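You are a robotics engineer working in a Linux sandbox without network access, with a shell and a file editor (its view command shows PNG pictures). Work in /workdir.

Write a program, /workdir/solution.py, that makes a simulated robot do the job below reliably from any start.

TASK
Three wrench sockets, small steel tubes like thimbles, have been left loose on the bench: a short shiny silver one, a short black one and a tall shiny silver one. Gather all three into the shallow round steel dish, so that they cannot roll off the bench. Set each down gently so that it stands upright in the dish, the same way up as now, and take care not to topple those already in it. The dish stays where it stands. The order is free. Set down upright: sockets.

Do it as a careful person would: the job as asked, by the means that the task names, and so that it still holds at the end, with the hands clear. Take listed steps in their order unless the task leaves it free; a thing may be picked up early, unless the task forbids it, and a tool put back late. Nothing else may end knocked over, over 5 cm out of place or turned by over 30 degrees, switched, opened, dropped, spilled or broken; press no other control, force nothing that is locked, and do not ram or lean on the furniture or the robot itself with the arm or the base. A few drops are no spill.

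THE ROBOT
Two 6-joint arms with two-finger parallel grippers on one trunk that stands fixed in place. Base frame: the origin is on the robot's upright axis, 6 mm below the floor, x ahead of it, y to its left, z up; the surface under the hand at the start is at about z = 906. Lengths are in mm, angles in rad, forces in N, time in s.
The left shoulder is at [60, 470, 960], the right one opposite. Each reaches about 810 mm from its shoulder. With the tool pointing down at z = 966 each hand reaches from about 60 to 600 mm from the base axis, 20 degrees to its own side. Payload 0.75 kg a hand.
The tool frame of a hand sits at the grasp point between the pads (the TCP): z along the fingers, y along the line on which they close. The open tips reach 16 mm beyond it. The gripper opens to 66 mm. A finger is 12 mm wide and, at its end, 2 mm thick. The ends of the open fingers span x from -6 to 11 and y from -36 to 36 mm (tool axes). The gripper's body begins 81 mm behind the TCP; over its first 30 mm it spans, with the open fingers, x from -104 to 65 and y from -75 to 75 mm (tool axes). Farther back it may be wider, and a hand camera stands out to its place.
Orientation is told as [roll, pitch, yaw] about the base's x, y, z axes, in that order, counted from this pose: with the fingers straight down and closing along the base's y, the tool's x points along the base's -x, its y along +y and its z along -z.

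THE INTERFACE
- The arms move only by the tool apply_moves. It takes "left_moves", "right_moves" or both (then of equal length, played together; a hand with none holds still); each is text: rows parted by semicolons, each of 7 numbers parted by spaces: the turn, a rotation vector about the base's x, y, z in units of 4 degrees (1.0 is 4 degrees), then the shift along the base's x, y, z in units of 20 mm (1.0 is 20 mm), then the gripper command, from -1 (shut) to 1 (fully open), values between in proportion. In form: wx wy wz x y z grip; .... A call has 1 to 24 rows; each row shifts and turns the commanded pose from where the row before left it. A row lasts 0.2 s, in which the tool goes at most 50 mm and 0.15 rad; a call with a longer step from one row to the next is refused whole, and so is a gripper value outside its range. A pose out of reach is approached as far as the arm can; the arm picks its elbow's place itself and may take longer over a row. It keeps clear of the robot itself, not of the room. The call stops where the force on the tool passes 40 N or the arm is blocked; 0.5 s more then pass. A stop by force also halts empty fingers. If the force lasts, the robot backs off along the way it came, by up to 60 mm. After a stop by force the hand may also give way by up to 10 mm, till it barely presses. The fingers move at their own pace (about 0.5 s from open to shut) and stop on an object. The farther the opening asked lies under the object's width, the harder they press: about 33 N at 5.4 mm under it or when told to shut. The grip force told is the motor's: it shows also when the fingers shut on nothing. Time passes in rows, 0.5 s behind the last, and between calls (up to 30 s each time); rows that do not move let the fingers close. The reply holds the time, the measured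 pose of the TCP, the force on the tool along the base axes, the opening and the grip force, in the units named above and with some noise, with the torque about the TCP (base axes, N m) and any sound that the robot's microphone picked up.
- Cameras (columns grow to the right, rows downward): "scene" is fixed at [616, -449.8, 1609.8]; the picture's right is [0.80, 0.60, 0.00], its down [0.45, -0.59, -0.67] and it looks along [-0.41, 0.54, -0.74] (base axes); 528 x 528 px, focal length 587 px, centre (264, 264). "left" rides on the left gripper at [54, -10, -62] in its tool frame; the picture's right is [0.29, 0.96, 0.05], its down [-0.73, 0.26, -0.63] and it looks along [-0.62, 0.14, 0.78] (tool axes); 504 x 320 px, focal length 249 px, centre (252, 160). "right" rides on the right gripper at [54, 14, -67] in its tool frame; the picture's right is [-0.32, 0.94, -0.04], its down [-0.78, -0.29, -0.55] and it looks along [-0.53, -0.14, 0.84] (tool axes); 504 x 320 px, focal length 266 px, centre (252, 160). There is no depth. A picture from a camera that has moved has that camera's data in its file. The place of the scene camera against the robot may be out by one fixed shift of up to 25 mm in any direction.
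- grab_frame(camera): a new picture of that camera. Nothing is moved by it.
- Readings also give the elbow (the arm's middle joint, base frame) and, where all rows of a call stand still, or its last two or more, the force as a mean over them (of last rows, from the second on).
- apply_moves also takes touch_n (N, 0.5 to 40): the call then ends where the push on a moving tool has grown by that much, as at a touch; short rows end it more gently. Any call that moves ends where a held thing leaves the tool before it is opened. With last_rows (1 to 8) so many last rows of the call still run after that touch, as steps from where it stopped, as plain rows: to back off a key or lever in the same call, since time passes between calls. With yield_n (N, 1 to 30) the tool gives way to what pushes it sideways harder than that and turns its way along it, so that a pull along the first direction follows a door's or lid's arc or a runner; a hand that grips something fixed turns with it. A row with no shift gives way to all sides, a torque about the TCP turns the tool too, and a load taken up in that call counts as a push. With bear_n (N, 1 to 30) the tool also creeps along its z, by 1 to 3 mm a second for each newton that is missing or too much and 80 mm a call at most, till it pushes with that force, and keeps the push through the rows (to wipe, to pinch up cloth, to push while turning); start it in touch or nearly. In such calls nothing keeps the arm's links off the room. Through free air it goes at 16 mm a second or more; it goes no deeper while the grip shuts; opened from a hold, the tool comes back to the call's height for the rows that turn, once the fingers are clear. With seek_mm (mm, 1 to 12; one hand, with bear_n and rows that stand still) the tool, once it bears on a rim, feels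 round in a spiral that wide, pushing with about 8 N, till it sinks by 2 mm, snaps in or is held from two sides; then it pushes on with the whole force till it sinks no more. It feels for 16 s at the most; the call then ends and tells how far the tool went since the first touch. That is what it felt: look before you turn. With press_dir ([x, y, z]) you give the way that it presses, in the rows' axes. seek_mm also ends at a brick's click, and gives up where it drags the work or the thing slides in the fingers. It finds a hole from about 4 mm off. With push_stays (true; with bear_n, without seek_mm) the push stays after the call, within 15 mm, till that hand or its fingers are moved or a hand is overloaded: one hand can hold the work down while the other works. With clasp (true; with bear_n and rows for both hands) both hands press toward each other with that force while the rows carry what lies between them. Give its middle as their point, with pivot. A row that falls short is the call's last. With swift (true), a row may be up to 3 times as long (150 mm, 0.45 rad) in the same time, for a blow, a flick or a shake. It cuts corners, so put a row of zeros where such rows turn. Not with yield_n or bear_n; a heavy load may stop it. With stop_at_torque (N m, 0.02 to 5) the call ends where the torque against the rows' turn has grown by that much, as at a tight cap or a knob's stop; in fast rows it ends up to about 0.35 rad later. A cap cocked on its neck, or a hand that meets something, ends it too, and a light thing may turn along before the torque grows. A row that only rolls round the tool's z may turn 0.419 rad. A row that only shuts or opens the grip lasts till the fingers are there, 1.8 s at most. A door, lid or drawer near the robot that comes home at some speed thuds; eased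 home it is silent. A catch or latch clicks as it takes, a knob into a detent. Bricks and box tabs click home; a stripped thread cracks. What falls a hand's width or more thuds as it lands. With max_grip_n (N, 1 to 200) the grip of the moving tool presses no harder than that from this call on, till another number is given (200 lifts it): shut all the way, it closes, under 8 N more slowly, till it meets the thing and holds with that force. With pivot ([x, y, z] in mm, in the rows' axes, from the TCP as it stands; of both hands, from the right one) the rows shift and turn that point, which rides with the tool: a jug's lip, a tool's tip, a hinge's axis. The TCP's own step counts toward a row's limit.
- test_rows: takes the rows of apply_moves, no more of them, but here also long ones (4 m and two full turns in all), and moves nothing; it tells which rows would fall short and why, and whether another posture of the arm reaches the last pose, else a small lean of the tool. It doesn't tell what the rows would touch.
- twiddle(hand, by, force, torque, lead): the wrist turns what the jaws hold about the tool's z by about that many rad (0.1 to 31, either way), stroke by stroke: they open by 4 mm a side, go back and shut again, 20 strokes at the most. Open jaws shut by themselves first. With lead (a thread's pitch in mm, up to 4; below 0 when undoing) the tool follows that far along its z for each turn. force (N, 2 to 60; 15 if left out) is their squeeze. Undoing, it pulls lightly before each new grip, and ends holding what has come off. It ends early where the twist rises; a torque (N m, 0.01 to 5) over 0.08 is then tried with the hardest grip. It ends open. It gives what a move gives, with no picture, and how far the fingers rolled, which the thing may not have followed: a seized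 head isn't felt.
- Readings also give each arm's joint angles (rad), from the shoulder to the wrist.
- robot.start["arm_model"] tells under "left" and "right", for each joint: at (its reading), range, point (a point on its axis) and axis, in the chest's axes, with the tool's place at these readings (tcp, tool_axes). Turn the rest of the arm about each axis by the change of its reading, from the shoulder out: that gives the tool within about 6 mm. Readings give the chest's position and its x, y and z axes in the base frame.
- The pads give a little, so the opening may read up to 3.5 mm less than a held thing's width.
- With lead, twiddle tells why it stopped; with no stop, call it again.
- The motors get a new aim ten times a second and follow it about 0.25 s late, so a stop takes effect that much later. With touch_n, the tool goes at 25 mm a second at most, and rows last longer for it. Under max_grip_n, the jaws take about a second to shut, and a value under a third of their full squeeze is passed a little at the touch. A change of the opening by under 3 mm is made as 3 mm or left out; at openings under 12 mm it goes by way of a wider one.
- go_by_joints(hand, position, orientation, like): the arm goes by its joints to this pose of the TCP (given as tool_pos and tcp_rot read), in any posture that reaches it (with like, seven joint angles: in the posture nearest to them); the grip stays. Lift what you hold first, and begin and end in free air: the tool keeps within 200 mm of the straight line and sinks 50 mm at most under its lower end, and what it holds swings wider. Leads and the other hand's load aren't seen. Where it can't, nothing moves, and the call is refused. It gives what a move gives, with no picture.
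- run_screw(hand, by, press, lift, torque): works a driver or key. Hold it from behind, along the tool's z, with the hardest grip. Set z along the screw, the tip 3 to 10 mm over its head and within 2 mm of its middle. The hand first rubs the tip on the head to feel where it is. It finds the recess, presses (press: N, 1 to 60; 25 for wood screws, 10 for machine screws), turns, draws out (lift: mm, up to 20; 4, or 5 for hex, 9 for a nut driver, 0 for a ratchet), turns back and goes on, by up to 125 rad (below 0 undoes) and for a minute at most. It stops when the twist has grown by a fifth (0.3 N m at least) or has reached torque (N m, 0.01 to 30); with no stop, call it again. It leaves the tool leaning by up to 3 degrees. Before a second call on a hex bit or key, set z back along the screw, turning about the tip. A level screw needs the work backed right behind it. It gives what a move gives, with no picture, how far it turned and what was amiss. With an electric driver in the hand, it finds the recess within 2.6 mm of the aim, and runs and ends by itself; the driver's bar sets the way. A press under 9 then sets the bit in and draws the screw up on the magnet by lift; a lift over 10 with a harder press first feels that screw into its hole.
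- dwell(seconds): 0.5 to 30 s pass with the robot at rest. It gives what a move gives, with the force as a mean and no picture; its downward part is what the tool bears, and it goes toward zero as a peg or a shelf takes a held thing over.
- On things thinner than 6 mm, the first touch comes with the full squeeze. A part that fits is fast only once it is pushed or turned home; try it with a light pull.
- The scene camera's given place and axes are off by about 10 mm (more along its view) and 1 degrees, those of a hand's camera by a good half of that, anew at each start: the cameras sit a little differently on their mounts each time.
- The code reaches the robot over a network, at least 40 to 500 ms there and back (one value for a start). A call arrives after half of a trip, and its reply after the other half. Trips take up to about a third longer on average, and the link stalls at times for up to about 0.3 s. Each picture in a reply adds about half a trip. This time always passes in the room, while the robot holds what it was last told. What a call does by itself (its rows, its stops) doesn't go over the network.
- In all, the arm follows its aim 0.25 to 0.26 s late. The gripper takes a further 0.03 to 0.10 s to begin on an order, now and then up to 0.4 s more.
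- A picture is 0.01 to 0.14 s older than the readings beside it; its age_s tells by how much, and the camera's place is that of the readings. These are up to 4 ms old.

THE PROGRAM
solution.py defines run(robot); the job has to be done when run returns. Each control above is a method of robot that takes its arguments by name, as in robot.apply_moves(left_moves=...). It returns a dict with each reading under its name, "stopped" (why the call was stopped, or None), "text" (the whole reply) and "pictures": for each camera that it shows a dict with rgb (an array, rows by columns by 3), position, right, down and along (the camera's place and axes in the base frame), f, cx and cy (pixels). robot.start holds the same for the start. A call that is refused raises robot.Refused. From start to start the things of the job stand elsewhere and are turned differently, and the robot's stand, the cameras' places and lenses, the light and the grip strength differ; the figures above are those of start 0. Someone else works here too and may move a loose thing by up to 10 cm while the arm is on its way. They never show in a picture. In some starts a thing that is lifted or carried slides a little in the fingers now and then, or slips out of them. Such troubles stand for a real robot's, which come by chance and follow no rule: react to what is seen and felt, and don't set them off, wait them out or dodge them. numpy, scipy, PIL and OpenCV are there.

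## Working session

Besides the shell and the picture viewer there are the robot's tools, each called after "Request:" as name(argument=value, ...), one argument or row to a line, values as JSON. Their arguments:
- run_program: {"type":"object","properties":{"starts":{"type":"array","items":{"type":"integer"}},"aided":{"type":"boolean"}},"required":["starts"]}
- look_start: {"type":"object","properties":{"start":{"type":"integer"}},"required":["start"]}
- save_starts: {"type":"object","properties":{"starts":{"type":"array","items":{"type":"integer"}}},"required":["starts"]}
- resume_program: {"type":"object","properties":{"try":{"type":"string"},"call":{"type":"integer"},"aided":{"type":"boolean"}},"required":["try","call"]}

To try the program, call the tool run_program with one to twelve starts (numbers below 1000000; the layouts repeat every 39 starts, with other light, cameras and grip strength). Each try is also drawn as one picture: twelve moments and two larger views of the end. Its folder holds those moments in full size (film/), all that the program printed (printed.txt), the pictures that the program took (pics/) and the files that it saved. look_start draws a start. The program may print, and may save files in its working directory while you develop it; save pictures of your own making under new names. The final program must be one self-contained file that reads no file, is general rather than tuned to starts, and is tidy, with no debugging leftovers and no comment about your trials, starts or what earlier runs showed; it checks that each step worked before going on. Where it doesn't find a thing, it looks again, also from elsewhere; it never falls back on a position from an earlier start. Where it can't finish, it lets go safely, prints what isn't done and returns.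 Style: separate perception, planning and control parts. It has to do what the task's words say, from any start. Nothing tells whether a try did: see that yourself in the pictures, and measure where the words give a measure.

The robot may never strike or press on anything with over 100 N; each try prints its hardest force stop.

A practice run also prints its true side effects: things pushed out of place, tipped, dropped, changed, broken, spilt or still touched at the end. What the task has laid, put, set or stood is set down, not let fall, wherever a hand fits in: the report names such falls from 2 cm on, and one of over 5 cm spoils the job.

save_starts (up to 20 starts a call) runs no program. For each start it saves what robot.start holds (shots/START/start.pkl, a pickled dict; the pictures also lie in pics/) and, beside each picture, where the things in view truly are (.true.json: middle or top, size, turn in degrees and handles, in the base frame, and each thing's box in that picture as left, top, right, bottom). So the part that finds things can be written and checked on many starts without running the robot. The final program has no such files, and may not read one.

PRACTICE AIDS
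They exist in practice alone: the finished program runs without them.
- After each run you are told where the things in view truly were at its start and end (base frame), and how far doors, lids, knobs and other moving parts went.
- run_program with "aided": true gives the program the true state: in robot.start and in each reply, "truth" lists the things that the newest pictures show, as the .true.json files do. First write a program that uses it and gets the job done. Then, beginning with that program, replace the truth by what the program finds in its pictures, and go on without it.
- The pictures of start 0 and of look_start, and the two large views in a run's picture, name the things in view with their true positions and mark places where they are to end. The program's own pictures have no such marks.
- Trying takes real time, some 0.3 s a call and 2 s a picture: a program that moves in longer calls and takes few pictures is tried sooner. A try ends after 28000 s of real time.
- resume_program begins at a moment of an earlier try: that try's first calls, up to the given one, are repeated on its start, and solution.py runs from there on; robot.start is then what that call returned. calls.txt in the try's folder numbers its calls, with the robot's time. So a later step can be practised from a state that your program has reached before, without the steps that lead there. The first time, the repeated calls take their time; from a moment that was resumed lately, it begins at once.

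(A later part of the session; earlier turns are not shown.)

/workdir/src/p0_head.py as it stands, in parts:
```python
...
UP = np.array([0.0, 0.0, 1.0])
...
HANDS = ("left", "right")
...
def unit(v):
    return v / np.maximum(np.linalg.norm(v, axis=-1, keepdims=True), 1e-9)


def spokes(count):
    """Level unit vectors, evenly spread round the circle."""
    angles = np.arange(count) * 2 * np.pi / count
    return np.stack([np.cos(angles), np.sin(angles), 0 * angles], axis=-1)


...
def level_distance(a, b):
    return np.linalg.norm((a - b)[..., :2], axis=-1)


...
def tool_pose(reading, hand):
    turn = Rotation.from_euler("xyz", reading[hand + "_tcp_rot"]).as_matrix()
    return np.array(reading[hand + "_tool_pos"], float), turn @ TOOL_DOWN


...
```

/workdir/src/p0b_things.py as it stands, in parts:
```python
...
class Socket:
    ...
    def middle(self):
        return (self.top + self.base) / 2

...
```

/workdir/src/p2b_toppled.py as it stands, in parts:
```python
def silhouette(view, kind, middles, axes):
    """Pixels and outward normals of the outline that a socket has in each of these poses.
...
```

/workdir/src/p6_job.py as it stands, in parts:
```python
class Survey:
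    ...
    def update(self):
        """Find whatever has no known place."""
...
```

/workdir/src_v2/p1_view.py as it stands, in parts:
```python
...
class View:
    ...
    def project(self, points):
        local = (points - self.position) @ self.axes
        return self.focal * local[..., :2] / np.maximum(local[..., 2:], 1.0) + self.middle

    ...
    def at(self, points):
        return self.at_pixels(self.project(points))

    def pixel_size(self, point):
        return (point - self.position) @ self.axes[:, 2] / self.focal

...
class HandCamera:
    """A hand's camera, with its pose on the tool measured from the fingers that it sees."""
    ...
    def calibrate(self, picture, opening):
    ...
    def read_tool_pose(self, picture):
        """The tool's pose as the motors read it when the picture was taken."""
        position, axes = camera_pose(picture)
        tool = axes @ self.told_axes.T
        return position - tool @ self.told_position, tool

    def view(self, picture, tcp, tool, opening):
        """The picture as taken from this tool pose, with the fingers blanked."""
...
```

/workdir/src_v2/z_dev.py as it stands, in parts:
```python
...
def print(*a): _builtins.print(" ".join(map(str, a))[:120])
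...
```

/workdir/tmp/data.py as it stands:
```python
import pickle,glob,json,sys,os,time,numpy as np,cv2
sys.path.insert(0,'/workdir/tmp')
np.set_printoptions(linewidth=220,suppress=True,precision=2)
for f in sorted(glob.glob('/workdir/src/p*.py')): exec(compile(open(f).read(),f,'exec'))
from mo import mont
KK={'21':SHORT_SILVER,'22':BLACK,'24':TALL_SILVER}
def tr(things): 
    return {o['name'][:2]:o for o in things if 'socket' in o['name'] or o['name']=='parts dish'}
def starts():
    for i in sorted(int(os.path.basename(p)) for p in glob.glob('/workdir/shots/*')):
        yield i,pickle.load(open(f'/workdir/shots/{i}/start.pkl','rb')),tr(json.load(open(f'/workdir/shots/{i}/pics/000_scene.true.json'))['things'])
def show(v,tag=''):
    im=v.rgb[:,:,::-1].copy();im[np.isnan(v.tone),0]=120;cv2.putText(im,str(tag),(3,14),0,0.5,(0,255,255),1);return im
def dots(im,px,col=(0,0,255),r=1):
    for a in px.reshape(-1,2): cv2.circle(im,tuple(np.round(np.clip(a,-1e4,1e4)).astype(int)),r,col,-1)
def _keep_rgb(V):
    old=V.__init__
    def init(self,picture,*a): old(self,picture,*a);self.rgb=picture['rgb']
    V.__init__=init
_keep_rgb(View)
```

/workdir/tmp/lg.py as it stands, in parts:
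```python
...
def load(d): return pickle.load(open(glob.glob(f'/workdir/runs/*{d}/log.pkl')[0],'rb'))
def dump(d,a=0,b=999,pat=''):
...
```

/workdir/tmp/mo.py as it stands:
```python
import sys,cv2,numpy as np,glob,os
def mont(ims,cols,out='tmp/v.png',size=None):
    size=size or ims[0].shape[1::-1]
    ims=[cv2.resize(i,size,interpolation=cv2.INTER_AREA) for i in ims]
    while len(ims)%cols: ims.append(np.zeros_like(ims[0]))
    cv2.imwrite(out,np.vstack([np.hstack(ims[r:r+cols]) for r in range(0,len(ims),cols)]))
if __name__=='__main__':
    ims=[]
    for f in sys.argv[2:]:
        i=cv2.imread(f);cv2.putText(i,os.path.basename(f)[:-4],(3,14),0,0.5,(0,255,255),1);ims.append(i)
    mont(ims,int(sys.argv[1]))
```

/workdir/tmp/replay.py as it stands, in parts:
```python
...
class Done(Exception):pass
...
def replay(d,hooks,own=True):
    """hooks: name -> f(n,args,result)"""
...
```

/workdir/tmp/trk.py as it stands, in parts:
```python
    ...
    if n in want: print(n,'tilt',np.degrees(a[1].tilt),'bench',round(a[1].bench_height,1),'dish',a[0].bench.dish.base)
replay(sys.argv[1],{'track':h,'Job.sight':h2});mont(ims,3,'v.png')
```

```bash
cd /workdir/tmp && cat lg.py pics.py replay.py d12.py ed.py; ls ../runs | tail -12; cat ../runs/014_start54/printed.txt
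```

```text
from data import *
def load(d): return pickle.load(open(glob.glob(f'/workdir/runs/*{d}/log.pkl')[0],'rb'))
def dump(d,a=0,b=999,pat=''):
    L=load(d);T={}
    for n,(name,st,kw,r) in enumerate(L):
        if r.get('truth'): 
            T2=tr(r['truth']);ch={k:o for k,o in T2.items() if k not in T or np.abs(np.subtract(o['centre'],T[k]['centre'])).max()>0.9 or abs(o.get('tilt',0)-T[k].get('tilt',0))>0.9};T.update(T2)
        else: ch={}
        if not(a<=n<=b) or pat not in st:continue
        st=st.replace('step>','').replace('>play','').replace('>send','').replace('_loud>perform>','').replace('>follow','')
        if name=='apply_moves':
            h=[k for k in kw if 'moves' in k][0][:-6];rows=np.array([x.split() for x in kw[h+'_moves'].split(';')],float)
            if 'refused' in r: print(n,st,r);continue
            print(n,st,h[0],f"t{r['time_s']:.0f} n{len(rows)} d",np.round(rows[:,3:6].sum(0)*20,1),'p',np.round(np.subtract(r[h+'_tool_pos'],[0,0,903]),1),'F',np.round(r[h+'_ft_force']).astype(int),'w',r[h+'_gripper_width'],(r['stopped'] or '')[10:70],[l for l in r['text'].split('\n') if 'sound' in l.lower() or 'heard' in l.lower()] or '')
        else: print(n,st,kw.get('camera'),' '.join(f"{k}:{np.subtract(o['centre'],[0,0,903])} t{o.get('tilt')}" for k,o in ch.items()))
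if __name__=='__main__': dump(sys.argv[1],*[int(x) for x in sys.argv[2:4]],*sys.argv[4:])
from lg import *
ims=[]
for a in sys.argv[1:]:
    d,ns=a.split(':');L=load(d)
    for n in map(int,ns.split(',')):
        r=L[n][3];im=list(r['pictures'].values())[0]['rgb'][:,:,::-1].copy()
        if im.shape[0]>400: im=im[190:510,12:516].copy()
        cv2.putText(im,f'{d} {n}',(3,14),0,0.5,(0,255,255),1);ims.append(im)
mont(ims,3,'v.png')
from lg import *
class Done(Exception):pass
class Fake:
    class Refused(Exception):pass
    def __init__(s,L):s.L=L;s.start=L[0][3];s.n=0;s.log=[]
    def __getattr__(s,name):
        def call(**kw):
            s.n+=1
            if s.n>=len(s.L) or s.L[s.n][0]!=name:raise Done(s.n)
            if 'refused' in s.L[s.n][3]: raise s.Refused()
            return s.L[s.n][3]
        return call
def replay(d,hooks,own=True):
    """hooks: name -> f(n,args,result)"""
    G={'__name__':'data'};exec(open(glob.glob(f'/workdir/runs/*{d}/solution.py')[0] if own else '/workdir/solution.py').read(),G);r=Fake(load(d));import data;data._keep_rgb(G['View'])
    for k,h in hooks.items():
        holder,attr=(G[k.split('.')[0]],k.split('.')[1]) if '.' in k else (None,k)
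        def mk(f,h):
            def w(*a,**kw): x=f(*a,**kw);h(r.n,a,x);return x
            return w
        if holder: setattr(holder,attr,mk(getattr(holder,attr),h))
        else: G[k]=mk(G[k],h)
    G['print']=lambda *a:None
    try:G['_job_run'](r)
    except (Done,Fake.Refused) as e:print('ended',e,len(r.L))
from lg import *
# list every grip and how it ended
for d in sorted(os.listdir('../runs')):
    if d[:3] not in sys.argv[1:]:continue
    L=load(d);cur=None;out=[]
    for n,(name,stk,kw,r) in enumerate(L):
        if name!='apply_moves' or 'refused' in r:continue
        h=[k for k in kw if 'moves' in k][0][:-6];w=r[h+'_gripper_width']
        if 'pick>set_opening' in stk:
            top=any('approach>look_down' in x[1] for x in L[max(0,n-32):n] if 'pick' in x[1]) and 'look>look' not in L[n-1][1] and 'look>look' not in L[n-2][1]
            cur=[n,w,r[h+'_grasp_force'],r[h+'_tool_pos'][2],r['time_s'],top]
        elif cur and (w<22 or r[h+'_grasp_force']<5 or 'left the tool' in (r['stopped'] or '') or 'set_opening' in stk):
            end='ok' if 'set_opening' in stk else f"LOST@{n} {[x for x in stk.split('>') if x in ('lift','carry','rise','set_down','touch_down')]} w{w:.0f} f{r[h+'_grasp_force']:.0f} {'S' if r['stopped'] else ''} dz{r[h+'_tool_pos'][2]-cur[3]:.0f} dt{r['time_s']-cur[4]:.1f}"
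            out.append(f"{'T' if cur[5] else ''}{cur[1]:.0f}/{cur[2]:.0f} {end}");cur=None
    print(d,' | '.join(out))
def edit(name, *pairs):
    p='/workdir/src/'+name+'.py';s=open(p).read()
    for pair in pairs:
        if len(pair)==2:
            assert s.count(pair[0])>=1,(name,pair[0]);s=s.replace(*pair)
        else:
            a=s.index(pair[0]);b=s.index(pair[1],a+1) if pair[1] else len(s);s=s[:a]+pair[2]+s[b:]
    open(p,'w').write(s)
013_start44
013_start46
014_start15
014_start19
014_start44
014_start47
014_start48
014_start52
014_start53
014_start54
014_start57
014_start58
SABOTAGE short True
Looking again: the short silver socket has left the fingers.
53 short r [313.  -4.] (-132 40 0) (-130 -42 0) lay
Looking again: the short silver socket is not where it was.
68 short r [313.  -4.] (-121 40 0) (-124 -42 0) lay
Looking again: the short silver socket is not where it was.
83 short r [313.  -5.] (-121 40 0) (-124 -42 0) lay
Looking again: the short silver socket is not where it was.
98 short r [313.  -4.] (-121 40 0) (-124 -42 0) lay
Looking again: the short silver socket is not where it was.
113 short r [312.  -5.] (-122 40 0) (-124 -42 0) lay
Looking again: the short silver socket is not where it was.
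128 short r [313.  -4.] (-121 40 0) (-124 -42 0) lay
Looking again: the short silver socket is not where it was.
143 short r [313.  -4.] (-122 40 0) (-124 -42 0) lay
Looking again: the short silver socket is not where it was.
158 short r [313.  -5.] (-121 40 0) (-124 -42 0) lay
Looking again: the short silver socket is not where it was.
175 short r [313.  -4.] (109 40 0) (107 -42 0) lay
230 short r [ 396. -161.] (109 40 0) (108 -42 0) UP
Looking again: the short silver socket has left the fingers.
262 short r [ 387. -162.] (77 40 0) (77 -42 0) lay
Looking again: the short silver socket is not where it was.
280 short r [ 390. -162.] (98 20 0) (48 20 0) lay
Looking again: the right hand does not get down to its aim.
302 short r [ 387. -156.] (-89 20 0) (-100 20 0) lay
348 short r [ 403. -181.] (72 39 -13) (70 -42 0) UP
Looking again: the short silver socket has left the fingers.
383 short r [ 397. -179.] (78 39 -13) (70 -42 0) UP
Looking again: the tall silver socket has left the fingers.
503 tall  l [462.  57.] (136 20 0) (142 20 0) lay
550 tall  r [400.  36.] (-148 40 0) (-72 -42 0) UP
Looking again: the tall silver socket has left the fingers.
629 tall  l [360.  20.] (-166 40 0) (-78 -42 0) UP
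Looking again: the tall silver socket has left the fingers.
708 tall  l [341.  63.] (-146 40 0) (-80 -42 0) UP
Looking again: the tall silver socket has left the fingers.
Not done: the black socket does not stand in the dish.
Not done: the tall silver socket does not stand in the dish.
```

```bash
cd /workdir/tmp && python3 lg.py 014_start54 44 72
```

```text
44 update>search>inspect>look_down>look left 
45 update>search><genexpr>>search_views>open_view>park>move>call l t79 n20 d [-99.1 434.2  73.8] p [290.5 442.4 222.4] F [ 8 -2  3] w 65.9  
46 update>search><genexpr>>search_views>open_view>scene_view scene 
47 update>search><genexpr>>inspect>look_down>hover>move>call l t84 n18 d [  27.6 -433.4  -73.3] p [316.8  12.  144.9] F [-12  18  -9] w 65.9  
48 update>search><genexpr>>inspect>look_down>look left 
49 update>search><genexpr>>inspect>look_down>hover>move>call l t86 n2 d [ -4.1 -17.1 -30.4] p [314.1  -4.  121.2] F [ 2 -4  7] w 65.9  
50 update>search><genexpr>>inspect>look_down>look left 
51 update>open_view>park>move>call l t91 n19 d [-24.6 450.8  99.6] p [287.9 443.1 215.6] F [ 2  0 -8] w 65.9  
52 update>open_view>scene_view scene 
53 pick>approach>look_down>hover>move>call r t98 n19 d [ 30.1 440.  -48.9] p [319.   -6.1 165.1] F [-11 -16 -10] w 65.9  
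54 pick>approach>look_down>look right 
55 review_dish>look_down>hover>move>call r t101 n10 d [ 208.3 -117.8  -13.6] p [ 523.  -123.   148.9] F [-22 -12 -10] w 65.9  
56 review_dish>look_down>look right 
57 update>scene_view scene 
58 update>search>inspect>look_down>hover>move>call r t105 n10 d [-213.   115.1   24.4] p [315.1  -6.6 163.2] F [ 2  3 -4] w 65.9  
59 update>search>inspect>look_down>look right 
60 update>search><genexpr>>search_views>open_view>park>move>call r t110 n18 d [ -23.3 -436.1   27.6] p [ 292.4 -440.7  206.9] F [6 1 0] w 65.9  
61 update>search><genexpr>>search_views>open_view>scene_view scene 
62 update>search><genexpr>>inspect>look_down>hover>move>call l t116 n19 d [  29.1 -441.6  -66.2] p [316.6   4.4 149.4] F [-12  19  -9] w 65.9  
63 update>search><genexpr>>inspect>look_down>look left 
64 update>search><genexpr>>inspect>look_down>hover>move>call l t118 n2 d [ -3.9  -8.7 -34.9] p [314.8  -4.8 116.8] F [ 5 -6  6] w 65.9  
65 update>search><genexpr>>inspect>look_down>look left 
66 update>open_view>park>move>call l t123 n19 d [-25.7 451.7 104.1] p [287.2 443.6 217.6] F [ 1  0 -9] w 65.9  
67 update>open_view>scene_view scene 
68 pick>approach>look_down>hover>move>call r t130 n19 d [ 27.3 437.  -36.2] p [318.5  -7.6 166.5] F [-12 -17  -9] w 65.9  
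69 pick>approach>look_down>look right 
70 review_dish>look_down>hover>move>call r t133 n10 d [ 209.6 -117.4  -14.7] p [ 524.1 -124.1  150.1] F [-23 -12 -10] w 65.9  
71 review_dish>look_down>look right 
72 update>scene_view scene 
```

```bash
cd /workdir/tmp && python3 pics.py 014_start54:48,50,54,59,263,265 2>&1 | tail -1; python3 lg.py 014_start54 255 268; cat data.py
```

```text
255 update>search>inspect>look_down>look right 
256 update>search>inspect>look_down>hover>move>call r t445 n3 d [ -1.    7.6 -75.8] p [ 390.4 -158.4  110.6] F [2 2 8] w 65.9  
257 update>search>inspect>look_down>look right 
258 update>open_view>park>rise>move>call r t446 n1 d [-0.8 -0.9 14.9] p [ 388.7 -160.9  109.3] F [-4 -5 -9] w 65.9  
259 update>open_view>park>rise>move>call r t447 n1 d [ 0.9  1.1 14.2] p [ 388.9 -159.7  117.3] F [-1  0 -8] w 65.9  
260 update>open_view>park>move>call r t450 n13 d [ -98.3 -286.3   86.1] p [ 294.4 -445.1  216.8] F [  0   2 -10] w 65.9  
261 update>open_view>scene_view scene 
262 pick>approach>look_down>hover>move>call r t457 n12 d [ 98.9 285.  -39. ] p [ 388.6 -164.2  178.4] F [ -9 -12  -6] w 65.9  
263 pick>approach>look_down>look right 
264 review_dish>look_down>hover>move>call r t460 n10 d [139.9  38.9 -20.4] p [ 528.4 -121.8  157.6] F [-22 -17 -11] w 65.9  
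265 review_dish>look_down>look right 
266 update>scene_view scene 
267 update>search>inspect>look_down>hover>move>call r t463 n11 d [-144.5  -42.9   19.7] p [ 387.8 -162.6  170. ] F [11 12  7] w 65.9  
268 update>search>inspect>look_down>look right 
import pickle,glob,json,sys,os,time,numpy as np,cv2
sys.path.insert(0,'/workdir/tmp')
np.set_printoptions(linewidth=220,suppress=True,precision=2)
for f in sorted(glob.glob('/workdir/src/p*.py')): exec(compile(open(f).read(),f,'exec'))
from mo import mont
KK={'21':SHORT_SILVER,'22':BLACK,'24':TALL_SILVER}
def tr(things): 
    return {o['name'][:2]:o for o in things if 'socket' in o['name'] or o['name']=='parts dish'}
def starts():
    for i in sorted(int(os.path.basename(p)) for p in glob.glob('/workdir/shots/*')):
        yield i,pickle.load(open(f'/workdir/shots/{i}/start.pkl','rb')),tr(json.load(open(f'/workdir/shots/{i}/pics/000_scene.true.json'))['things'])
def show(v,tag=''):
    im=v.rgb[:,:,::-1].copy();im[np.isnan(v.tone),0]=120;cv2.putText(im,str(tag),(3,14),0,0.5,(0,255,255),1);return im
def dots(im,px,col=(0,0,255),r=1):
    for a in px.reshape(-1,2): cv2.circle(im,tuple(np.round(np.clip(a,-1e4,1e4)).astype(int)),r,col,-1)
def _keep_rgb(V):
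    old=V.__init__
    def init(self,picture,*a): old(self,picture,*a);self.rgb=picture['rgb']
    V.__init__=init
_keep_rgb(View)
```

View /workdir/tmp/v.png

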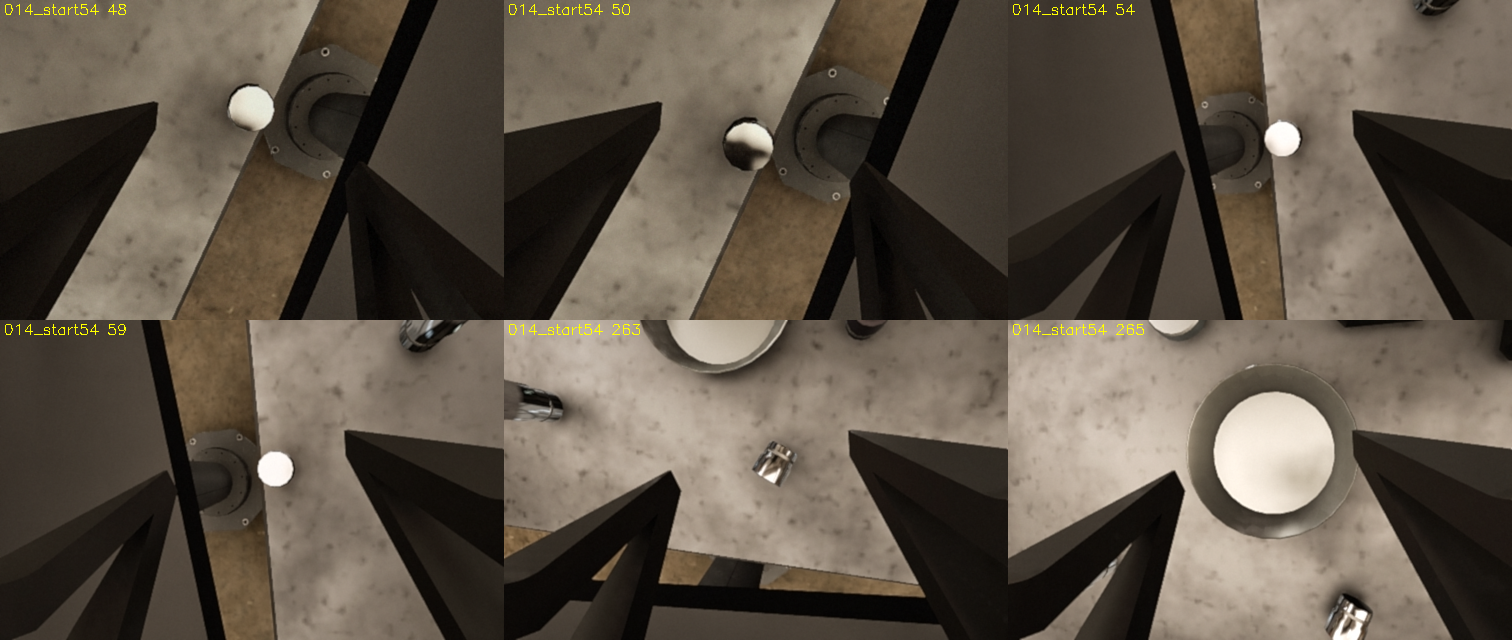

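```bash
cd /workdir/tmp && python3 d12.py 012 013 014 | cut -c1-700
```

```text
012_start10 31/33 ok | T31/33 ok | 31/32 ok | 35/33 ok | 31/33 ok | 31/33 ok
012_start11 30/33 ok | 33/32 ok | T34/33 ok | T34/33 ok | 34/33 ok | 30/33 ok | 31/33 ok
012_start12 31/30 ok | 32/30 ok | 34/30 ok | T35/30 ok | T34/30 ok | 33/30 ok
012_start13 32/23 ok | 33/24 ok | 32/23 ok | 32/23 LOST@139 ['carry', 'rise'] w34 f1  dz32 dt2.9 | T33/23 ok | 32/22 ok | 32/23 ok | 32/23 ok
012_start14 31/30 ok | T32/30 ok | T31/30 ok | 31/30 ok | 35/30 ok | 32/30 ok | 31/30 ok
012_start15 30/33 ok | 30/33 ok | 33/33 ok | 34/34 ok | 34/33 ok | 35/33 ok | 31/32 LOST@303 ['carry', 'rise'] w0 f27 S dz86 dt3.8
012_start16 31/33 ok | T32/34 ok | 30/33 ok | 32/32 ok | 34/33 ok
012_start2 31/33 ok | 31/33 ok | 35/33 ok
013_start11 30/33 ok | 33/33 ok | T34/33 ok | 30/33 ok | 32/33 ok | 34/33 ok
013_start15 30/32 ok | 31/33 ok | 34/33 ok | T33/33 ok | T34/33 ok | T33/33 LOST@292 ['carry', 'rise'] w0 f26 S dz68 dt4.6 | T34/33 ok | T34/33 ok | T34/33 ok | T34/32 LOST@504 ['lift', 'rise'] w34 f0  dz29 dt1.2 | T34/33 ok | T34/33 ok | 33/33 ok | 31/33 ok
013_start17 32/24 ok | T33/24 LOST@65 ['carry', 'rise'] w34 f0  dz42 dt3.1 | T33/24 ok | T32/24 ok | 32/24 ok | 35/24 ok | 31/24 LOST@262 ['lift', 'rise'] w32 f0  dz26 dt1.2 | 31/24 ok
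013_start18 31/33 ok | 30/33 ok | T33/34 ok | T33/33 LOST@197 ['lift', 'rise'] w34 f0  dz30 dt1.2 | T33/33 LOST@229 ['lift', 'rise'] w24 f0  dz30 dt1.2 | T33/33 ok | T33/33 ok | 34/33 ok | 32/33 ok
013_start19 32/22 ok | 31/23 ok | 35/23 ok
013_start39 31/33 ok | 31/33 ok | T32/33 ok | T31/33 LOST@177 ['carry'] w0 f24 S dz47 dt8.0 | T30/34 ok | 30/33 ok | 32/33 ok | 34/32 ok
013_start41 30/33 ok | 34/32 LOST@103 ['lift', 'rise'] w36 f1  dz31 dt1.1 | 34/33 ok | 31/33 ok
013_start43 31/27 LOST@26 ['lift', 'rise'] w0 f19 S dz30 dt2.3 | T33/27 ok | T32/27 LOST@103 ['rise'] w0 f20 S dz60 dt4.6 | T33/27 ok | 32/27 ok | 35/27 ok | 30/28 ok
013_start44 31/34 ok | 31/33 LOST@76 ['lift', 'rise'] w33 f0  dz24 dt1.3 | T33/34 ok | 35/33 ok | T34/33 LOST@190 ['lift', 'rise'] w35 f0  dz20 dt1.3 | T34/33 ok | T34/33 ok | 34/32 ok | 32/33 ok | 31/34 ok | 31/33 LOST@473 ['carry', 'rise'] w0 f25 S dz93 dt3.7 | T33/33 LOST@507 ['carry', 'rise'] w20 f0  dz43 dt2.4 | T33/33 ok | T33/33 ok | 31/33 ok | 31/32 ok
013_start46 31/22 ok | 35/22 ok | 31/22 ok | 32/22 ok
014_start15 31/33 ok | 31/33 ok | 34/33 LOST@117 ['rise'] w0 f26 S dz50 dt3.2 | 33/32 LOST@150 ['carry', 'rise'] w0 f22 S dz66 dt5.2 | T34/33 ok | 35/33 ok | 31/33 ok
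014_start19 32/23 ok | 34/23 ok | 30/23 ok
014_start44 31/33 ok | 31/33 ok | 35/33 ok | T34/33 ok | 34/33 ok
014_start47 31/29 ok | 31/29 ok | 32/29 ok | 33/29 ok
014_start48 34/33 ok | 30/33 ok | 32/34 LOST@116 ['lift', 'rise'] w0 f26 S dz31 dt2.5 | 31/32 ok
014_start52 32/22 ok | 33/22 ok | T33/22 ok | 35/22 ok | 32/22 ok | 32/22 ok
014_start53 31/29 ok | 35/29 ok | 32/29 ok | 31/29 ok | 32/29 ok
014_start54 30/33 ok | T32/33 ok | T32/33 LOST@247 ['lift', 'rise'] w0 f22 S dz34 dt2.0 | T29/33 ok | T32/33 LOST@368 ['lift', 'rise'] w18 f0  dz27 dt1.1 | T32/33 ok | 31/33 ok | 33/32 LOST@489 ['lift', 'rise'] w0 f26 S dz43 dt3.4 | T34/33 ok | T34/33 ok | 34/32 LOST@614 ['carry', 'rise'] w36 f2  dz53 dt3.5 | T33/33 ok | 35/33 LOST@690 ['carry', 'rise'] w0 f26 S dz62 dt3.7 | T33/32 LOST@729 ['carry', 'rise'] w0 f24 S dz67 dt4.4
014_start57 31/33 ok | 31/33 ok | 34/33 ok | 32/33 ok
014_start58 32/33 ok | T33/33 ok | T33/33 ok | T32/33 ok | 32/33 ok | 35/33 ok | 31/33 ok
```

```bash
cd /workdir/tmp && python3 lg.py 014_start54 566 590 | cut -c1-220; echo; python3 lg.py 014_start54 648 664 | cut -c1-220
```

```text
566 pick>check_load>look right 
567 lift>rise>move>call r t834 n2 d [-0.1 -0.1 55.8] p [403.4  15.1  39.1] F [ -1  -2 -13] w 33.5  
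568 lift>rise>move>call r t835 n1 d [ 2.2  2.2 11.2] p [405.   16.7  48.1] F [ -1  -1 -12] w 33.5  
569 lift>check_load>look right 
570 _sabotage>carry>scene_view scene 
571 _sabotage>carry>rise>move>call r t836 n2 d [-0.8 -0.8 31. ] p [407.6  18.5  79.5] F [ -1  -2 -13] w 33.5  
572 _sabotage>carry>move>call r t842 n24 d [ -7.  -58.4  -5.2] p [398.8 -37.   84.4] F [12 27  0] w 33.5  
573 _sabotage>carry>move>call r t843 n1 d [-0.  -0.2 -0. ] p [399.4 -37.1  84.5] F [12 27  0] w 33.5  
574 set_down>lower>shift>move>call r t844 n1 d [ 1.6 -2.9 -0.4] p [400.4 -37.8  84.7] F [ 6 13 -5] w 33.5  
575 set_down>lower>shift>move>call r t844 n1 d [ 0.6 -1.8 -9.7] p [400.2 -40.   76.2] F [10 24  0] w 33.5  
576 set_down>lower>shift>move>call r t845 n1 d [  1.    0.6 -10.1] p [401.  -40.8  71.7] F [ 8 16  0] w 33.5  
577 set_down>touch_down>shift>move>call r t846 n1 d [ 0.1  0.2 -5.9] p [401.6 -40.9  71.3] F [ 5 12  1] w 33.5  
578 set_down>touch_down>shift>move>call r t847 n1 d [ 0.1  0.2 -5.9] p [401.5 -41.2  68.8] F [3 5 0] w 33.5  
579 set_down>touch_down>shift>move>call r t848 n1 d [ 0.1  0.1 -6.2] p [401.8 -41.6  67.5] F [1 5 2] w 33.5  
580 set_down>touch_down>shift>move>call r t848 n1 d [ 0.   0.1 -6.3] p [401.2 -42.4  62.5] F [2 6 4] w 33.5  
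581 set_down>touch_down>shift>move>call r t849 n1 d [-0.  -0.  -2.5] p [401.3 -42.7  58. ] F [ -7 -13  -4] w 33.5  
582 set_down>touch_down>shift>move>call r t850 n1 d [-0.  -0.  -2.5] p [401.2 -42.8  57.4] F [-3 -5  0] w 33.5  
583 set_down>touch_down>shift>move>call r t851 n1 d [-0.  -0.  -2.5] p [401.7 -41.7  55.8] F [2 5 4] w 33.5  
584 set_down>touch_down>shift>move>call r t852 n1 d [-0.  -0.  -2.5] p [401.7 -41.3  53.6] F [3 4 4] w 33.5  
585 set_down>touch_down>shift>move>call r t852 n1 d [-0.  -0.  -2.5] p [401.3 -41.2  50. ] F [3 5 3] w 33.5  
586 set_down>touch_down>shift>move>call r t853 n1 d [-0.  -0.  -2.5] p [401.8 -41.3  49. ] F [0 2 4] w 33.5  
587 set_down>touch_down>shift>move>call r t854 n1 d [-0.  -0.  -2.5] p [402.5 -41.3  48.8] F [ 3 13  9] w 33.5  
588 set_down>touch_down>shift>move>call r t855 n1 d [-0.  -0.  -2.5] p [403.  -41.3  48.7] F [ 4 15 13] w 33.5  
589 set_down>let_go>ease>shift>move>call r t856 n1 d [0.  0.  9.1] p [402.8 -41.5  48.8] F [ 9 20  6] w 33.5  
590 set_down>let_go>set_opening>call r t858 n2 d [0. 0. 0.] p [402.8 -41.4  48.8] F [4 8 2] w 47.6  

648 pick>check_load>look left 
649 lift>rise>move>call l t930 n2 d [-0.1  0.1 53.2] p [338.3  26.9  43.1] F [  0  -1 -12] w 33.1  
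650 lift>rise>move>call l t931 n1 d [ 1.5 -4.7  9.7] p [339.4  22.8  51.6] F [  0   0 -12] w 33.1  
651 lift>check_load>look left 
652 _sabotage>carry>scene_view scene 
653 _sabotage>carry>rise>move>call l t932 n2 d [-0.5  0.9 28.3] p [340.6  20.5  79.2] F [  1   0 -14] w 33.1  
654 _sabotage>carry>move>call l t938 n24 d [ 55.   20.7 -24.2] p [394.7  43.3  79.3] F [-18  16  -6] w 33.1  
655 _sabotage>carry>move>call l t939 n4 d [ 6.2 -1.7 22.2] p [404.4  38.6  78.8] F [ 28 -24   2] w 33.1  
656 set_down>lower>shift>move>call l t940 n1 d [-2.4  0.4 -4.4] p [402.7  40.   75.1] F [ 28 -22   1] w 33.1  
657 set_down>touch_down>shift>move>call l t941 n1 d [ 0.2 -0.1 -4. ] p [403.   39.8  71.8] F [ 27 -22   2] w 33.1  
658 set_down>touch_down>shift>move>call l t942 n1 d [ 0.2 -0.1 -4.4] p [402.6  39.9  66.7] F [ 17 -14  -3] w 33.1  
659 set_down>touch_down>shift>move>call l t942 n1 d [ 0.1 -0.1 -4.9] p [401.9  40.2  64.2] F [ 25 -20   1] w 33.1  
660 set_down>touch_down>shift>move>call l t943 n1 d [ 0.1 -0.1 -5.2] p [402.2  39.8  63.2] F [ 20 -18   1] w 33.1  
661 set_down>touch_down>shift>move>call l t944 n1 d [ 0.1 -0.1 -5.2] p [402.3  39.7  63.1] F [ 12 -10   0] w 33.1  
662 set_down>touch_down>shift>move>call l t945 n1 d [ 0.1 -0.1 -5.3] p [402.4  39.4  63.2] F [ 9 -8  2] w 33.1  
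663 set_down>let_go>ease>shift>move>call l t946 n1 d [-0.1  0.1  6. ] p [401.8  39.9  63.3] F [-4  3 -5] w 33.1  
664 set_down>let_go>set_opening>call l t947 n2 d [0. 0. 0.] p [402.1  38.8  66.1] F [-6  6 -6] w 47.2  
```

```bash
cd /workdir/tmp && cat mkly.py; echo ------; cat evly.py; echo ------; cat d11.py; ls -la ly.pkl up.pkl
```

```text
from lg import *
# collect views with toppled sockets: (tag, view, kind, true centre, ground)
out=[]
for d in sys.argv[1:]:
    L=load(d);st=L[0][3];T0=tr(st['truth']);bz=T0['24']['centre'][2]-32
    cams={}
    for h in HANDS:
        cams[h]=HandCamera(st['pictures'][h],*tool_pose(st,h));cams[h].calibrate(st['pictures'][h],66)
    W={h:66 for h in HANDS};T=dict(T0);seen={}
    for n,(name,stk,kw,r) in enumerate(L):
        for h in HANDS: W[h]=r.get(h+'_gripper_width',W[h])
        if name!='grab_frame':continue
        T2=tr(r['truth']);T.update(T2);c=kw['camera'];p=r['pictures'][c]
        for k,o in T2.items():
            if k=='pa' or o['tilt']<30 or o['centre'][2]>bz+45:continue
            ctr=np.array(o['centre'])-bz*UP
            if c=='scene':
                if (k,*ctr) in seen: continue
                seen[(k,*ctr)]=1
                pos,ax=camera_pose(p);v=View(p,pos-bz*UP,ax)
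            else:
                tcp,tool=cams[c].read_tool_pose(p);v=cams[c].view(p,tcp-bz*UP,tool,W[c])
            if np.isnan(v.at(ctr+24*spokes(8))).sum()>1 or ('look_down' not in stk and int(d[:3])>9) or (d=='011_start2' and n>200):continue
            g=4.5 if level_distance(ctr,np.array(T['pa']['centre']))<55 else 0
            out.append((f'{d[:3]}_{d[9:]} {n}{c[0]} {k}',v.__dict__,k,ctr,g,o['tilt']))
pickle.dump(out,open('ly.pkl','wb'));print(len(out))
------
from lg import *
ims=[];which=sys.argv[1]
for tag,vd,k,ctr,g,tilt in pickle.load(open('ly.pkl','rb')):
    if (tag.split()[1][-1]=='s')!=(which=='s'):continue
    v=View.__new__(View);v.__dict__=vd;t0=time.time()
    F=find_toppled(v,KK[k],around(ctr,200 if which=='s' else 45),g,[LYING,UPTURNED,PROPPED,-PROPPED])
    if not F: print(tag,'none');continue
    e=lambda s:level_distance(v.slide_to(s.middle,ctr[2]),ctr)
    b=F[0];o=[s for s in F if level_distance(v.slide_to(s.middle,16),v.slide_to(b.middle,16))>25];alt=[s for s in F if s.axis@b.axis<0.8 and all(s is not x for x in o)]
    print(tag[2:],f'{b.score:.2f} dz {b.middle[2]-ctr[2]:.0f}','' if abs(90-np.degrees(b.slope)-tilt)<7 else f'WRONG {90-np.degrees(b.slope):.0f}/{tilt}',f'alt {alt[0].score:.2f}' if alt else '')
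    c=v.project(b.middle);h=(KK[k].height*.5+14)/v.pixel_size(b.middle);Z=80/h
    M=np.array([[Z,0,80-Z*c[0]],[0,Z,80-Z*c[1]]]);im=cv2.warpAffine(v.rgb[:,:,::-1].copy(),M,(160,160))
    dots(im,(silhouette(v,KK[k],b.middle[None],b.axis)[0]-c)*Z+80);dots(im,(v.project(b.top)-c)*Z+80,(0,255,0),3)
    cv2.putText(im,tag,(2,10),0,0.38,(0,255,255),1);ims.append(im)
mont(ims,9,'v.png')
------
from lg import *
ims=[];N=0
for tag,vd,k,ctr,g,tilt in pickle.load(open('ly.pkl','rb')):
    if tag.split()[1][-1]=='s' or k=='22':continue
    v=View.__new__(View);v.__dict__=vd;N+=1
    F=find_toppled(v,KK[k],around(ctr,45),g,[LYING,UPTURNED]+[PROPPED,-PROPPED]*(g>0))
    if not F: print(tag,'none');continue
    b=F[0];alt=[s for s in F if s.axis@b.axis<0.8]
    wrong=abs(90-np.degrees(b.slope)-tilt)>7
    if not wrong and b.score>0.6 and not (alt and alt[0].score>b.score-0.03): continue
    print(tag[2:],f'{b.score:.2f} dz {b.middle[2]-ctr[2]:.0f} off {np.degrees(np.arccos(unit(v.position-ctr)[2])):.0f}',f'WRONG {90-np.degrees(b.slope):.0f}/{tilt}'*int(wrong),f'alt {alt[0].score:.2f}' if alt else '')
    c=v.project(b.middle);h=(KK[k].height*.5+14)/v.pixel_size(b.middle);Z=80/h
    M=np.array([[Z,0,80-Z*c[0]],[0,Z,80-Z*c[1]]]);im=cv2.warpAffine(v.rgb[:,:,::-1].copy(),M,(160,160))
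    dots(im,(silhouette(v,KK[k],b.middle[None],b.axis)[0]-c)*Z+80);dots(im,(v.project(b.top)-c)*Z+80,(0,255,0),3)
    cv2.putText(im,tag,(2,10),0,0.38,(0,255,255),1);ims.append(im)
mont(ims,8,'v.png');print(N)
-rw-r--r-- 1 agent agent 220806027 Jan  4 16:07 ly.pkl
-rw-r--r-- 1 agent agent 187145698 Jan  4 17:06 up.pkl
```

```bash
cd /workdir/tmp && python3 lg.py 014_start54 248 302 | cut -c1-200 | grep -v "move>call" ; python3 lg.py 014_start54 290 297 | cut -c1-200; python3 pics.py 014_start54:255,257,263,268,274,281 2>&1 | tail -1
```

```text
252 review_dish>look_down>look right 
253 update>scene_view scene 
255 update>search>inspect>look_down>look right 
257 update>search>inspect>look_down>look right 
261 update>open_view>scene_view scene 
263 pick>approach>look_down>look right 
265 review_dish>look_down>look right 
266 update>scene_view scene 
268 update>search>inspect>look_down>look right 
270 update>search>inspect>look_down>look right 
273 update>search><genexpr>>search_views>open_view>scene_view scene 
275 update>search><genexpr>>inspect>look_down>look right 
277 update>search><genexpr>>inspect>look_down>look right 
279 update>open_view>scene_view scene 
281 pick>approach>look_down>look right 
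283 pick>approach>look_down>look right 
286 pick>approach>look>look right 
288 pick>approach>look>look right 
290 pick>approach>look>look right 
298 review_dish>look_down>look right 
299 update>scene_view scene 
301 update>open_view>scene_view scene 
290 pick>approach>look>look right 
291 pick>approach>lower>shift>move>call r t495 n1 d [ -1.    0.9 -14. ] p [ 387.9 -157.5   25.5] F [3 3 6] w 58.1  
292 pick>approach>lower>shift>move>call r t496 n1 d [ -0.2   0.9 -14. ] p [ 387.7 -156.    15. ] F [ 4  7 13] w 58.1  
293 pick>approach>lower>shift>move>call r t497 n1 d [-0.  -0.5 -6.6] p [ 387.7 -155.8   15.1] F [ 4  8 22] w 58.9  
294 pick>approach>lower>shift>move>call r t498 n1 d [0.2 0.2 6.8] p [ 387.6 -155.7   15.2] F [ 4  7 15] w 58.9  
295 free_hands>rise>move>call r t499 n4 d [ -1.7  -2.3 103.9] p [ 384.7 -158.3   95. ] F [ -2  -1 -10] w 58.1  
296 free_hands>rise>move>call r t500 n1 d [ 4.1  4.2 -4.8] p [ 387.5 -155.4  106.1] F [-11 -13  -7] w 58.1  
297 review_dish>look_down>hover>move>call r t502 n10 d [141.3  30.4  36.8] p [ 528.2 -125.   139.4] F [-19 -15  -8] w 65.9  
IndexError: list index out of range
```

```bash
cd /workdir/tmp && cat > d13.py <<'EOF'
from replay import *
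keep=[]
f=lambda s:'None' if s is None else f'{s.middle.round(1)} ax{s.axis.round(2)} sc{s.score:.2f}'
def hi(n,a,x):
    if 250<n<302: print(n,'ident',f(x));keep.append((n,a[1],x))
def ht(n,a,x):
    if 250<n<302 or n in(54,69):
        if not a[1].upright: print(n,'track',f(a[1]),'->',f(x));keep.append((n,a[0],x or a[1]))
    if n>295: raise Done(n)
def hs(n,a,x):
    if n>225: print(n,'bh',round(a[1].bench_height,1),np.degrees(a[1].tilt).round(1))
replay('014_start54',{'Bench.identify':hi,'track':ht,'Job.sight':hs})
ims=[]
for n,v,b in keep:
    if b is None: continue
    c=v.project(b.middle);h=(b.kind.height*.5+14)/v.pixel_size(b.middle);Z=100/h
    M=np.array([[Z,0,100-Z*c[0]],[0,Z,100-Z*c[1]]]);im=cv2.warpAffine(v.rgb[:,:,::-1].copy(),M,(200,200))
    dots(im,(silhouette(v,b.kind,b.middle[None],b.axis)[0]-c)*Z+100);dots(im,(v.project(b.top)-c)*Z+100,(0,255,0),3)
    cv2.putText(im,str(n),(2,10),0,0.38,(0,255,255),1);ims.append(im)
mont(ims,7,'v.png')
EOF
time python3 d13.py
```

```text
54 track [312.7  -4.4  17.1] ax[ 0.  0. -1.] sc0.85 -> None
69 track [313.2  -4.4  17.2] ax[ 0.  0. -1.] sc0.84 -> None
231 bh 903.2 [-1.3  0.5  0. ]
233 bh 905.0 [-1.2  0.9  0. ]
236 bh 902.3 [-1.2  0.9  0. ]
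238 bh 901.4 [-1.2  0.9  0. ]
241 bh 901.4 [-1.2  0.9  0. ]
255 ident [ 389.7 -161.8   15.5] ax[-0.87  0.48  0.09] sc0.58
257 ident [ 386.8 -161.7   17.2] ax[ 0.  0. -1.] sc0.56
263 track [ 386.8 -161.7   17.2] ax[ 0.  0. -1.] sc0.56 -> None
268 ident [ 390.  -161.5   15.5] ax[-0.87  0.48  0.09] sc0.58
270 ident None
275 ident [ 389.3 -160.8   15.5] ax[-0.86  0.5   0.09] sc0.52
277 ident [ 390.2 -161.5   15.5] ax[ 0.77 -0.63  0.09] sc0.52
281 track [ 390.2 -161.5   15.5] ax[ 0.77 -0.63  0.09] sc0.52 -> [ 389.9 -160.9    8. ] ax[ 0.77 -0.63  0.09] sc0.47
281 bh 894.0 [-1.2  0.9  0. ]
283 track [ 389.9 -160.9   15.5] ax[ 0.77 -0.63  0.09] sc0.47 -> [ 389.  -161.    11.3] ax[ 0.78 -0.62  0.09] sc0.48
283 bh 889.8 [-0.6  1.6  0. ]
286 track [ 387.2 -161.1   15.5] ax[ 0.78 -0.62  0.09] sc0.48 -> [ 387.2 -158.    13.1] ax[ 0.74 -0.67  0.09] sc0.45
286 bh 887.5 [-0.6  1.6  0. ]
288 track [ 387.2 -158.    15.5] ax[ 0.74 -0.67  0.09] sc0.45 -> [ 389.1 -158.2   18.1] ax[ 0.69 -0.72  0.09] sc0.43
288 bh 890.1 [-0.6  1.6  0. ]
290 track [ 389.1 -158.2   15.5] ax[ 0.69 -0.72  0.09] sc0.43 -> [ 387.4 -156.5   15.5] ax[ 0.69 -0.72  0.09] sc0.48
290 bh 890.1 [-0.6  1.6  0. ]
ended 306 734
real	1m41.206s
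user	2m7.836s
sys	0m2.248s
```

View /workdir/tmp/v.png

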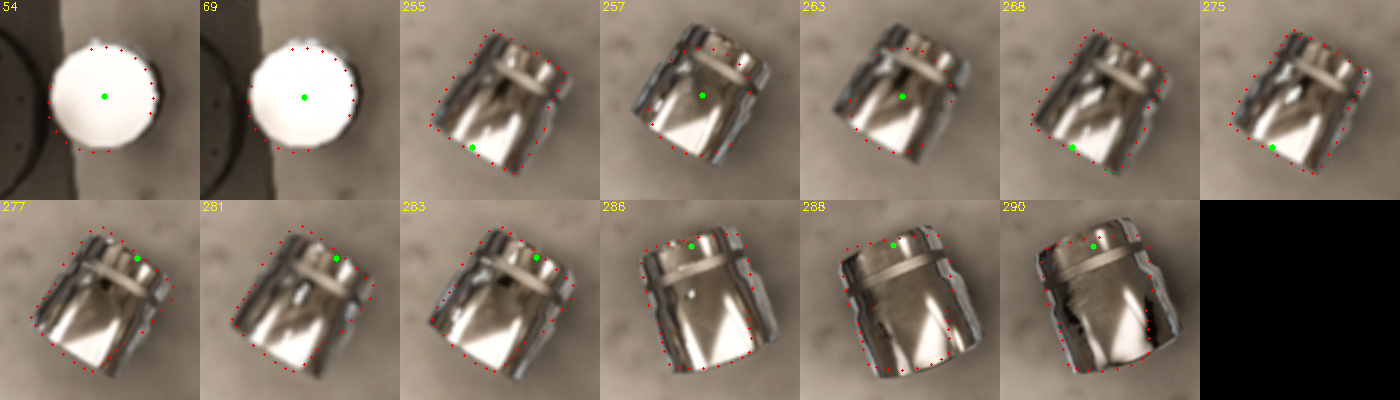

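```bash
cd /workdir/tmp && python3 - <<'EOF'
from lg import *
L=load('014_start54')
for n in (261,263,281,301):
    print(n,[o for o in L[n][3]['truth'] if 'socket' in o['name']])
print([d for d in sorted(os.listdir('../runs')) if os.path.exists(f'../runs/{d}/log.pkl')])
EOF
df -h /workdir | tail -1; du -sh /workdir/runs
```

```text
261 [{'name': '21 mm socket', 'centre': [391.0, -161.0, 918.0], 'size': [33.0, 33.0, 34.0], 'yaw': 56.0, 'tilt': 82, 'foot_top_z': [895.0, 942.0]}, {'name': '22 mm impact socket', 'centre': [517.0, -241.0, 920.0], 'size': [34.0, 34.0, 35.0], 'yaw': 76.0, 'tilt': 0, 'foot_top_z': [903.0, 937.0]}, {'name': '24 mm deep socket', 'centre': [455.0, 89.0, 935.0], 'size': [37.0, 37.0, 64.0], 'yaw': 6.0, 'tilt': 0, 'foot_top_z': [903.0, 967.0]}]
263 [{'name': '21 mm socket', 'centre': [391.0, -161.0, 918.0], 'size': [33.0, 33.0, 34.0], 'yaw': 56.0, 'tilt': 82, 'foot_top_z': [895.0, 942.0]}, {'name': '22 mm impact socket', 'centre': [517.0, -241.0, 920.0], 'size': [34.0, 34.0, 35.0], 'yaw': 76.0, 'tilt': 0, 'foot_top_z': [903.0, 937.0]}, {'name': '24 mm deep socket', 'centre': [455.0, 89.0, 935.0], 'size': [37.0, 37.0, 64.0], 'yaw': 6.0, 'tilt': 0, 'foot_top_z': [903.0, 967.0]}]
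281 [{'name': '21 mm socket', 'centre': [391.0, -161.0, 918.0], 'size': [33.0, 33.0, 34.0], 'yaw': 56.0, 'tilt': 82, 'foot_top_z': [895.0, 942.0]}, {'name': '22 mm impact socket', 'centre': [517.0, -241.0, 920.0], 'size': [34.0, 34.0, 35.0], 'yaw': 76.0, 'tilt': 0, 'foot_top_z': [903.0, 937.0]}, {'name': '24 mm deep socket', 'centre': [455.0, 89.0, 935.0], 'size': [37.0, 37.0, 64.0], 'yaw': 6.0, 'tilt': 0, 'foot_top_z': [903.0, 967.0]}]
301 [{'name': '21 mm socket', 'centre': [391.0, -161.0, 918.0], 'size': [33.0, 33.0, 34.0], 'yaw': 56.0, 'tilt': 82, 'foot_top_z': [895.0, 942.0]}, {'name': '22 mm impact socket', 'centre': [517.0, -241.0, 920.0], 'size': [34.0, 34.0, 35.0], 'yaw': 76.0, 'tilt': 0, 'foot_top_z': [903.0, 937.0]}, {'name': '24 mm deep socket', 'centre': [455.0, 89.0, 935.0], 'size': [37.0, 37.0, 64.0], 'yaw': 6.0, 'tilt': 0, 'foot_top_z': [903.0, 967.0]}]
['002_start0', '003_start1', '003_start15', '003_start2', '003_start9', '005_start13', '005_start14', '005_start2', '005_start4', '005_start5', '005_start7', '006_start0', '006_start2', '007_start1', '007_start10', '007_start11', '007_start12', '007_start15', '007_start3', '007_start4', '007_start5', '007_start6', '007_start7', '007_start8', '007_start9', '008_start10', '008_start13', '008_start14', '008_start15', '008_start16', '008_start17', '008_start18', '008_start19', '008_start3', '008_start8', '009_start40', '009_start42', '009_start45', '009_start49', '009_start50', '009_start51', '009_start55', '009_start56', '010_start0', '010_start1', '010_start2', '010_start4', '011_start1', '011_start2', '011_start3', '011_start5', '011_start6', '011_start7', '011_start8', '011_start9', '012_start10', '012_start11', '012_start12', '012_start13', '012_start14', '012_start15', '012_start16', '012_start2', '013_start11',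 '013_start15', '013_start17', '013_start18', '013_start19', '013_start39', '013_start41', '013_start43', '013_start44', '013_start46', '014_start15', '014_start19', '014_start44', '014_start47', '014_start48', '014_start52', '014_start53', '014_start54', '014_start57', '014_start58']
/dev/vda        252G  6.5G   75G   8% /
4.6G	/workdir/runs
```

```bash
cd /workdir/tmp && cat > mkly2.py <<'EOF'
from lg import *
out=[]
for d in sorted(os.listdir('../runs')):
    if d[:3] not in ('010','011','012','013','014') or not os.path.exists(f'../runs/{d}/log.pkl'):continue
    L=load(d);st=L[0][3];T0=tr(st['truth']);bz=T0['24']['centre'][2]-32
    cams={}
    for h in HANDS:
        cams[h]=HandCamera(st['pictures'][h],*tool_pose(st,h));cams[h].calibrate(st['pictures'][h],66)
    W={h:66 for h in HANDS};T=dict(T0);cnt={}
    for n,(name,stk,kw,r) in enumerate(L):
        for h in HANDS: W[h]=r.get(h+'_gripper_width',W[h])
        if name!='grab_frame':continue
        T2=tr(r['truth']);T.update(T2);c=kw['camera'];p=r['pictures'][c]
        if c=='scene' or min(W.values())<42:continue
        for k,o in T2.items():
            if k=='pa' or o['tilt']<30 or o['centre'][2]>bz+45 or o['centre'][2]<bz:continue
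            ctr=np.array(o['centre'])-bz*UP
            tcp,tool=cams[c].read_tool_pose(p);v=cams[c].view(p,tcp-bz*UP,tool,W[c])
            if np.isnan(v.at(ctr+20*spokes(8))).sum()>3 or unit(v.position-ctr)[2]<0.85:continue
            key=(d,k,*ctr);cnt[key]=cnt.get(key,0)+1
            if cnt[key]>10:continue
            g=4.5 if level_distance(ctr,np.array(T['pa']['centre']))<55 else 0
            v.tone=v.tone.astype(np.float16)
            out.append(dict(tag=f'{d[1:3]}_{d[9:]} {n}{c[0]} {k}',v=v.__dict__,k=k,ctr=ctr,g=g,tilt=o['tilt'],key=key,down='look_down' in stk))
pickle.dump(out,open('ly2.pkl','wb'));print(len(out))
import collections
print(collections.Counter((o['k'],round(o['tilt']/30)*30,o['down']) for o in out), len({o['key'] for o in out}))
EOF
time python3 mkly2.py; ls -la ly2.pkl
```

```text
574
Counter({('24', 90, True): 160, ('24', 90, False): 95, ('21', 90, True): 89, ('22', 90, True): 73, ('21', 90, False): 60, ('22', 90, False): 54, ('22', 180, True): 14, ('24', 60, True): 13, ('21', 180, True): 10, ('22', 180, False): 4, ('24', 60, False): 2}) 80
-rw-r--r-- 1 agent agent 463162589 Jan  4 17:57 ly2.pkl
real	0m8.533s
user	0m6.303s
sys	0m2.488s
```

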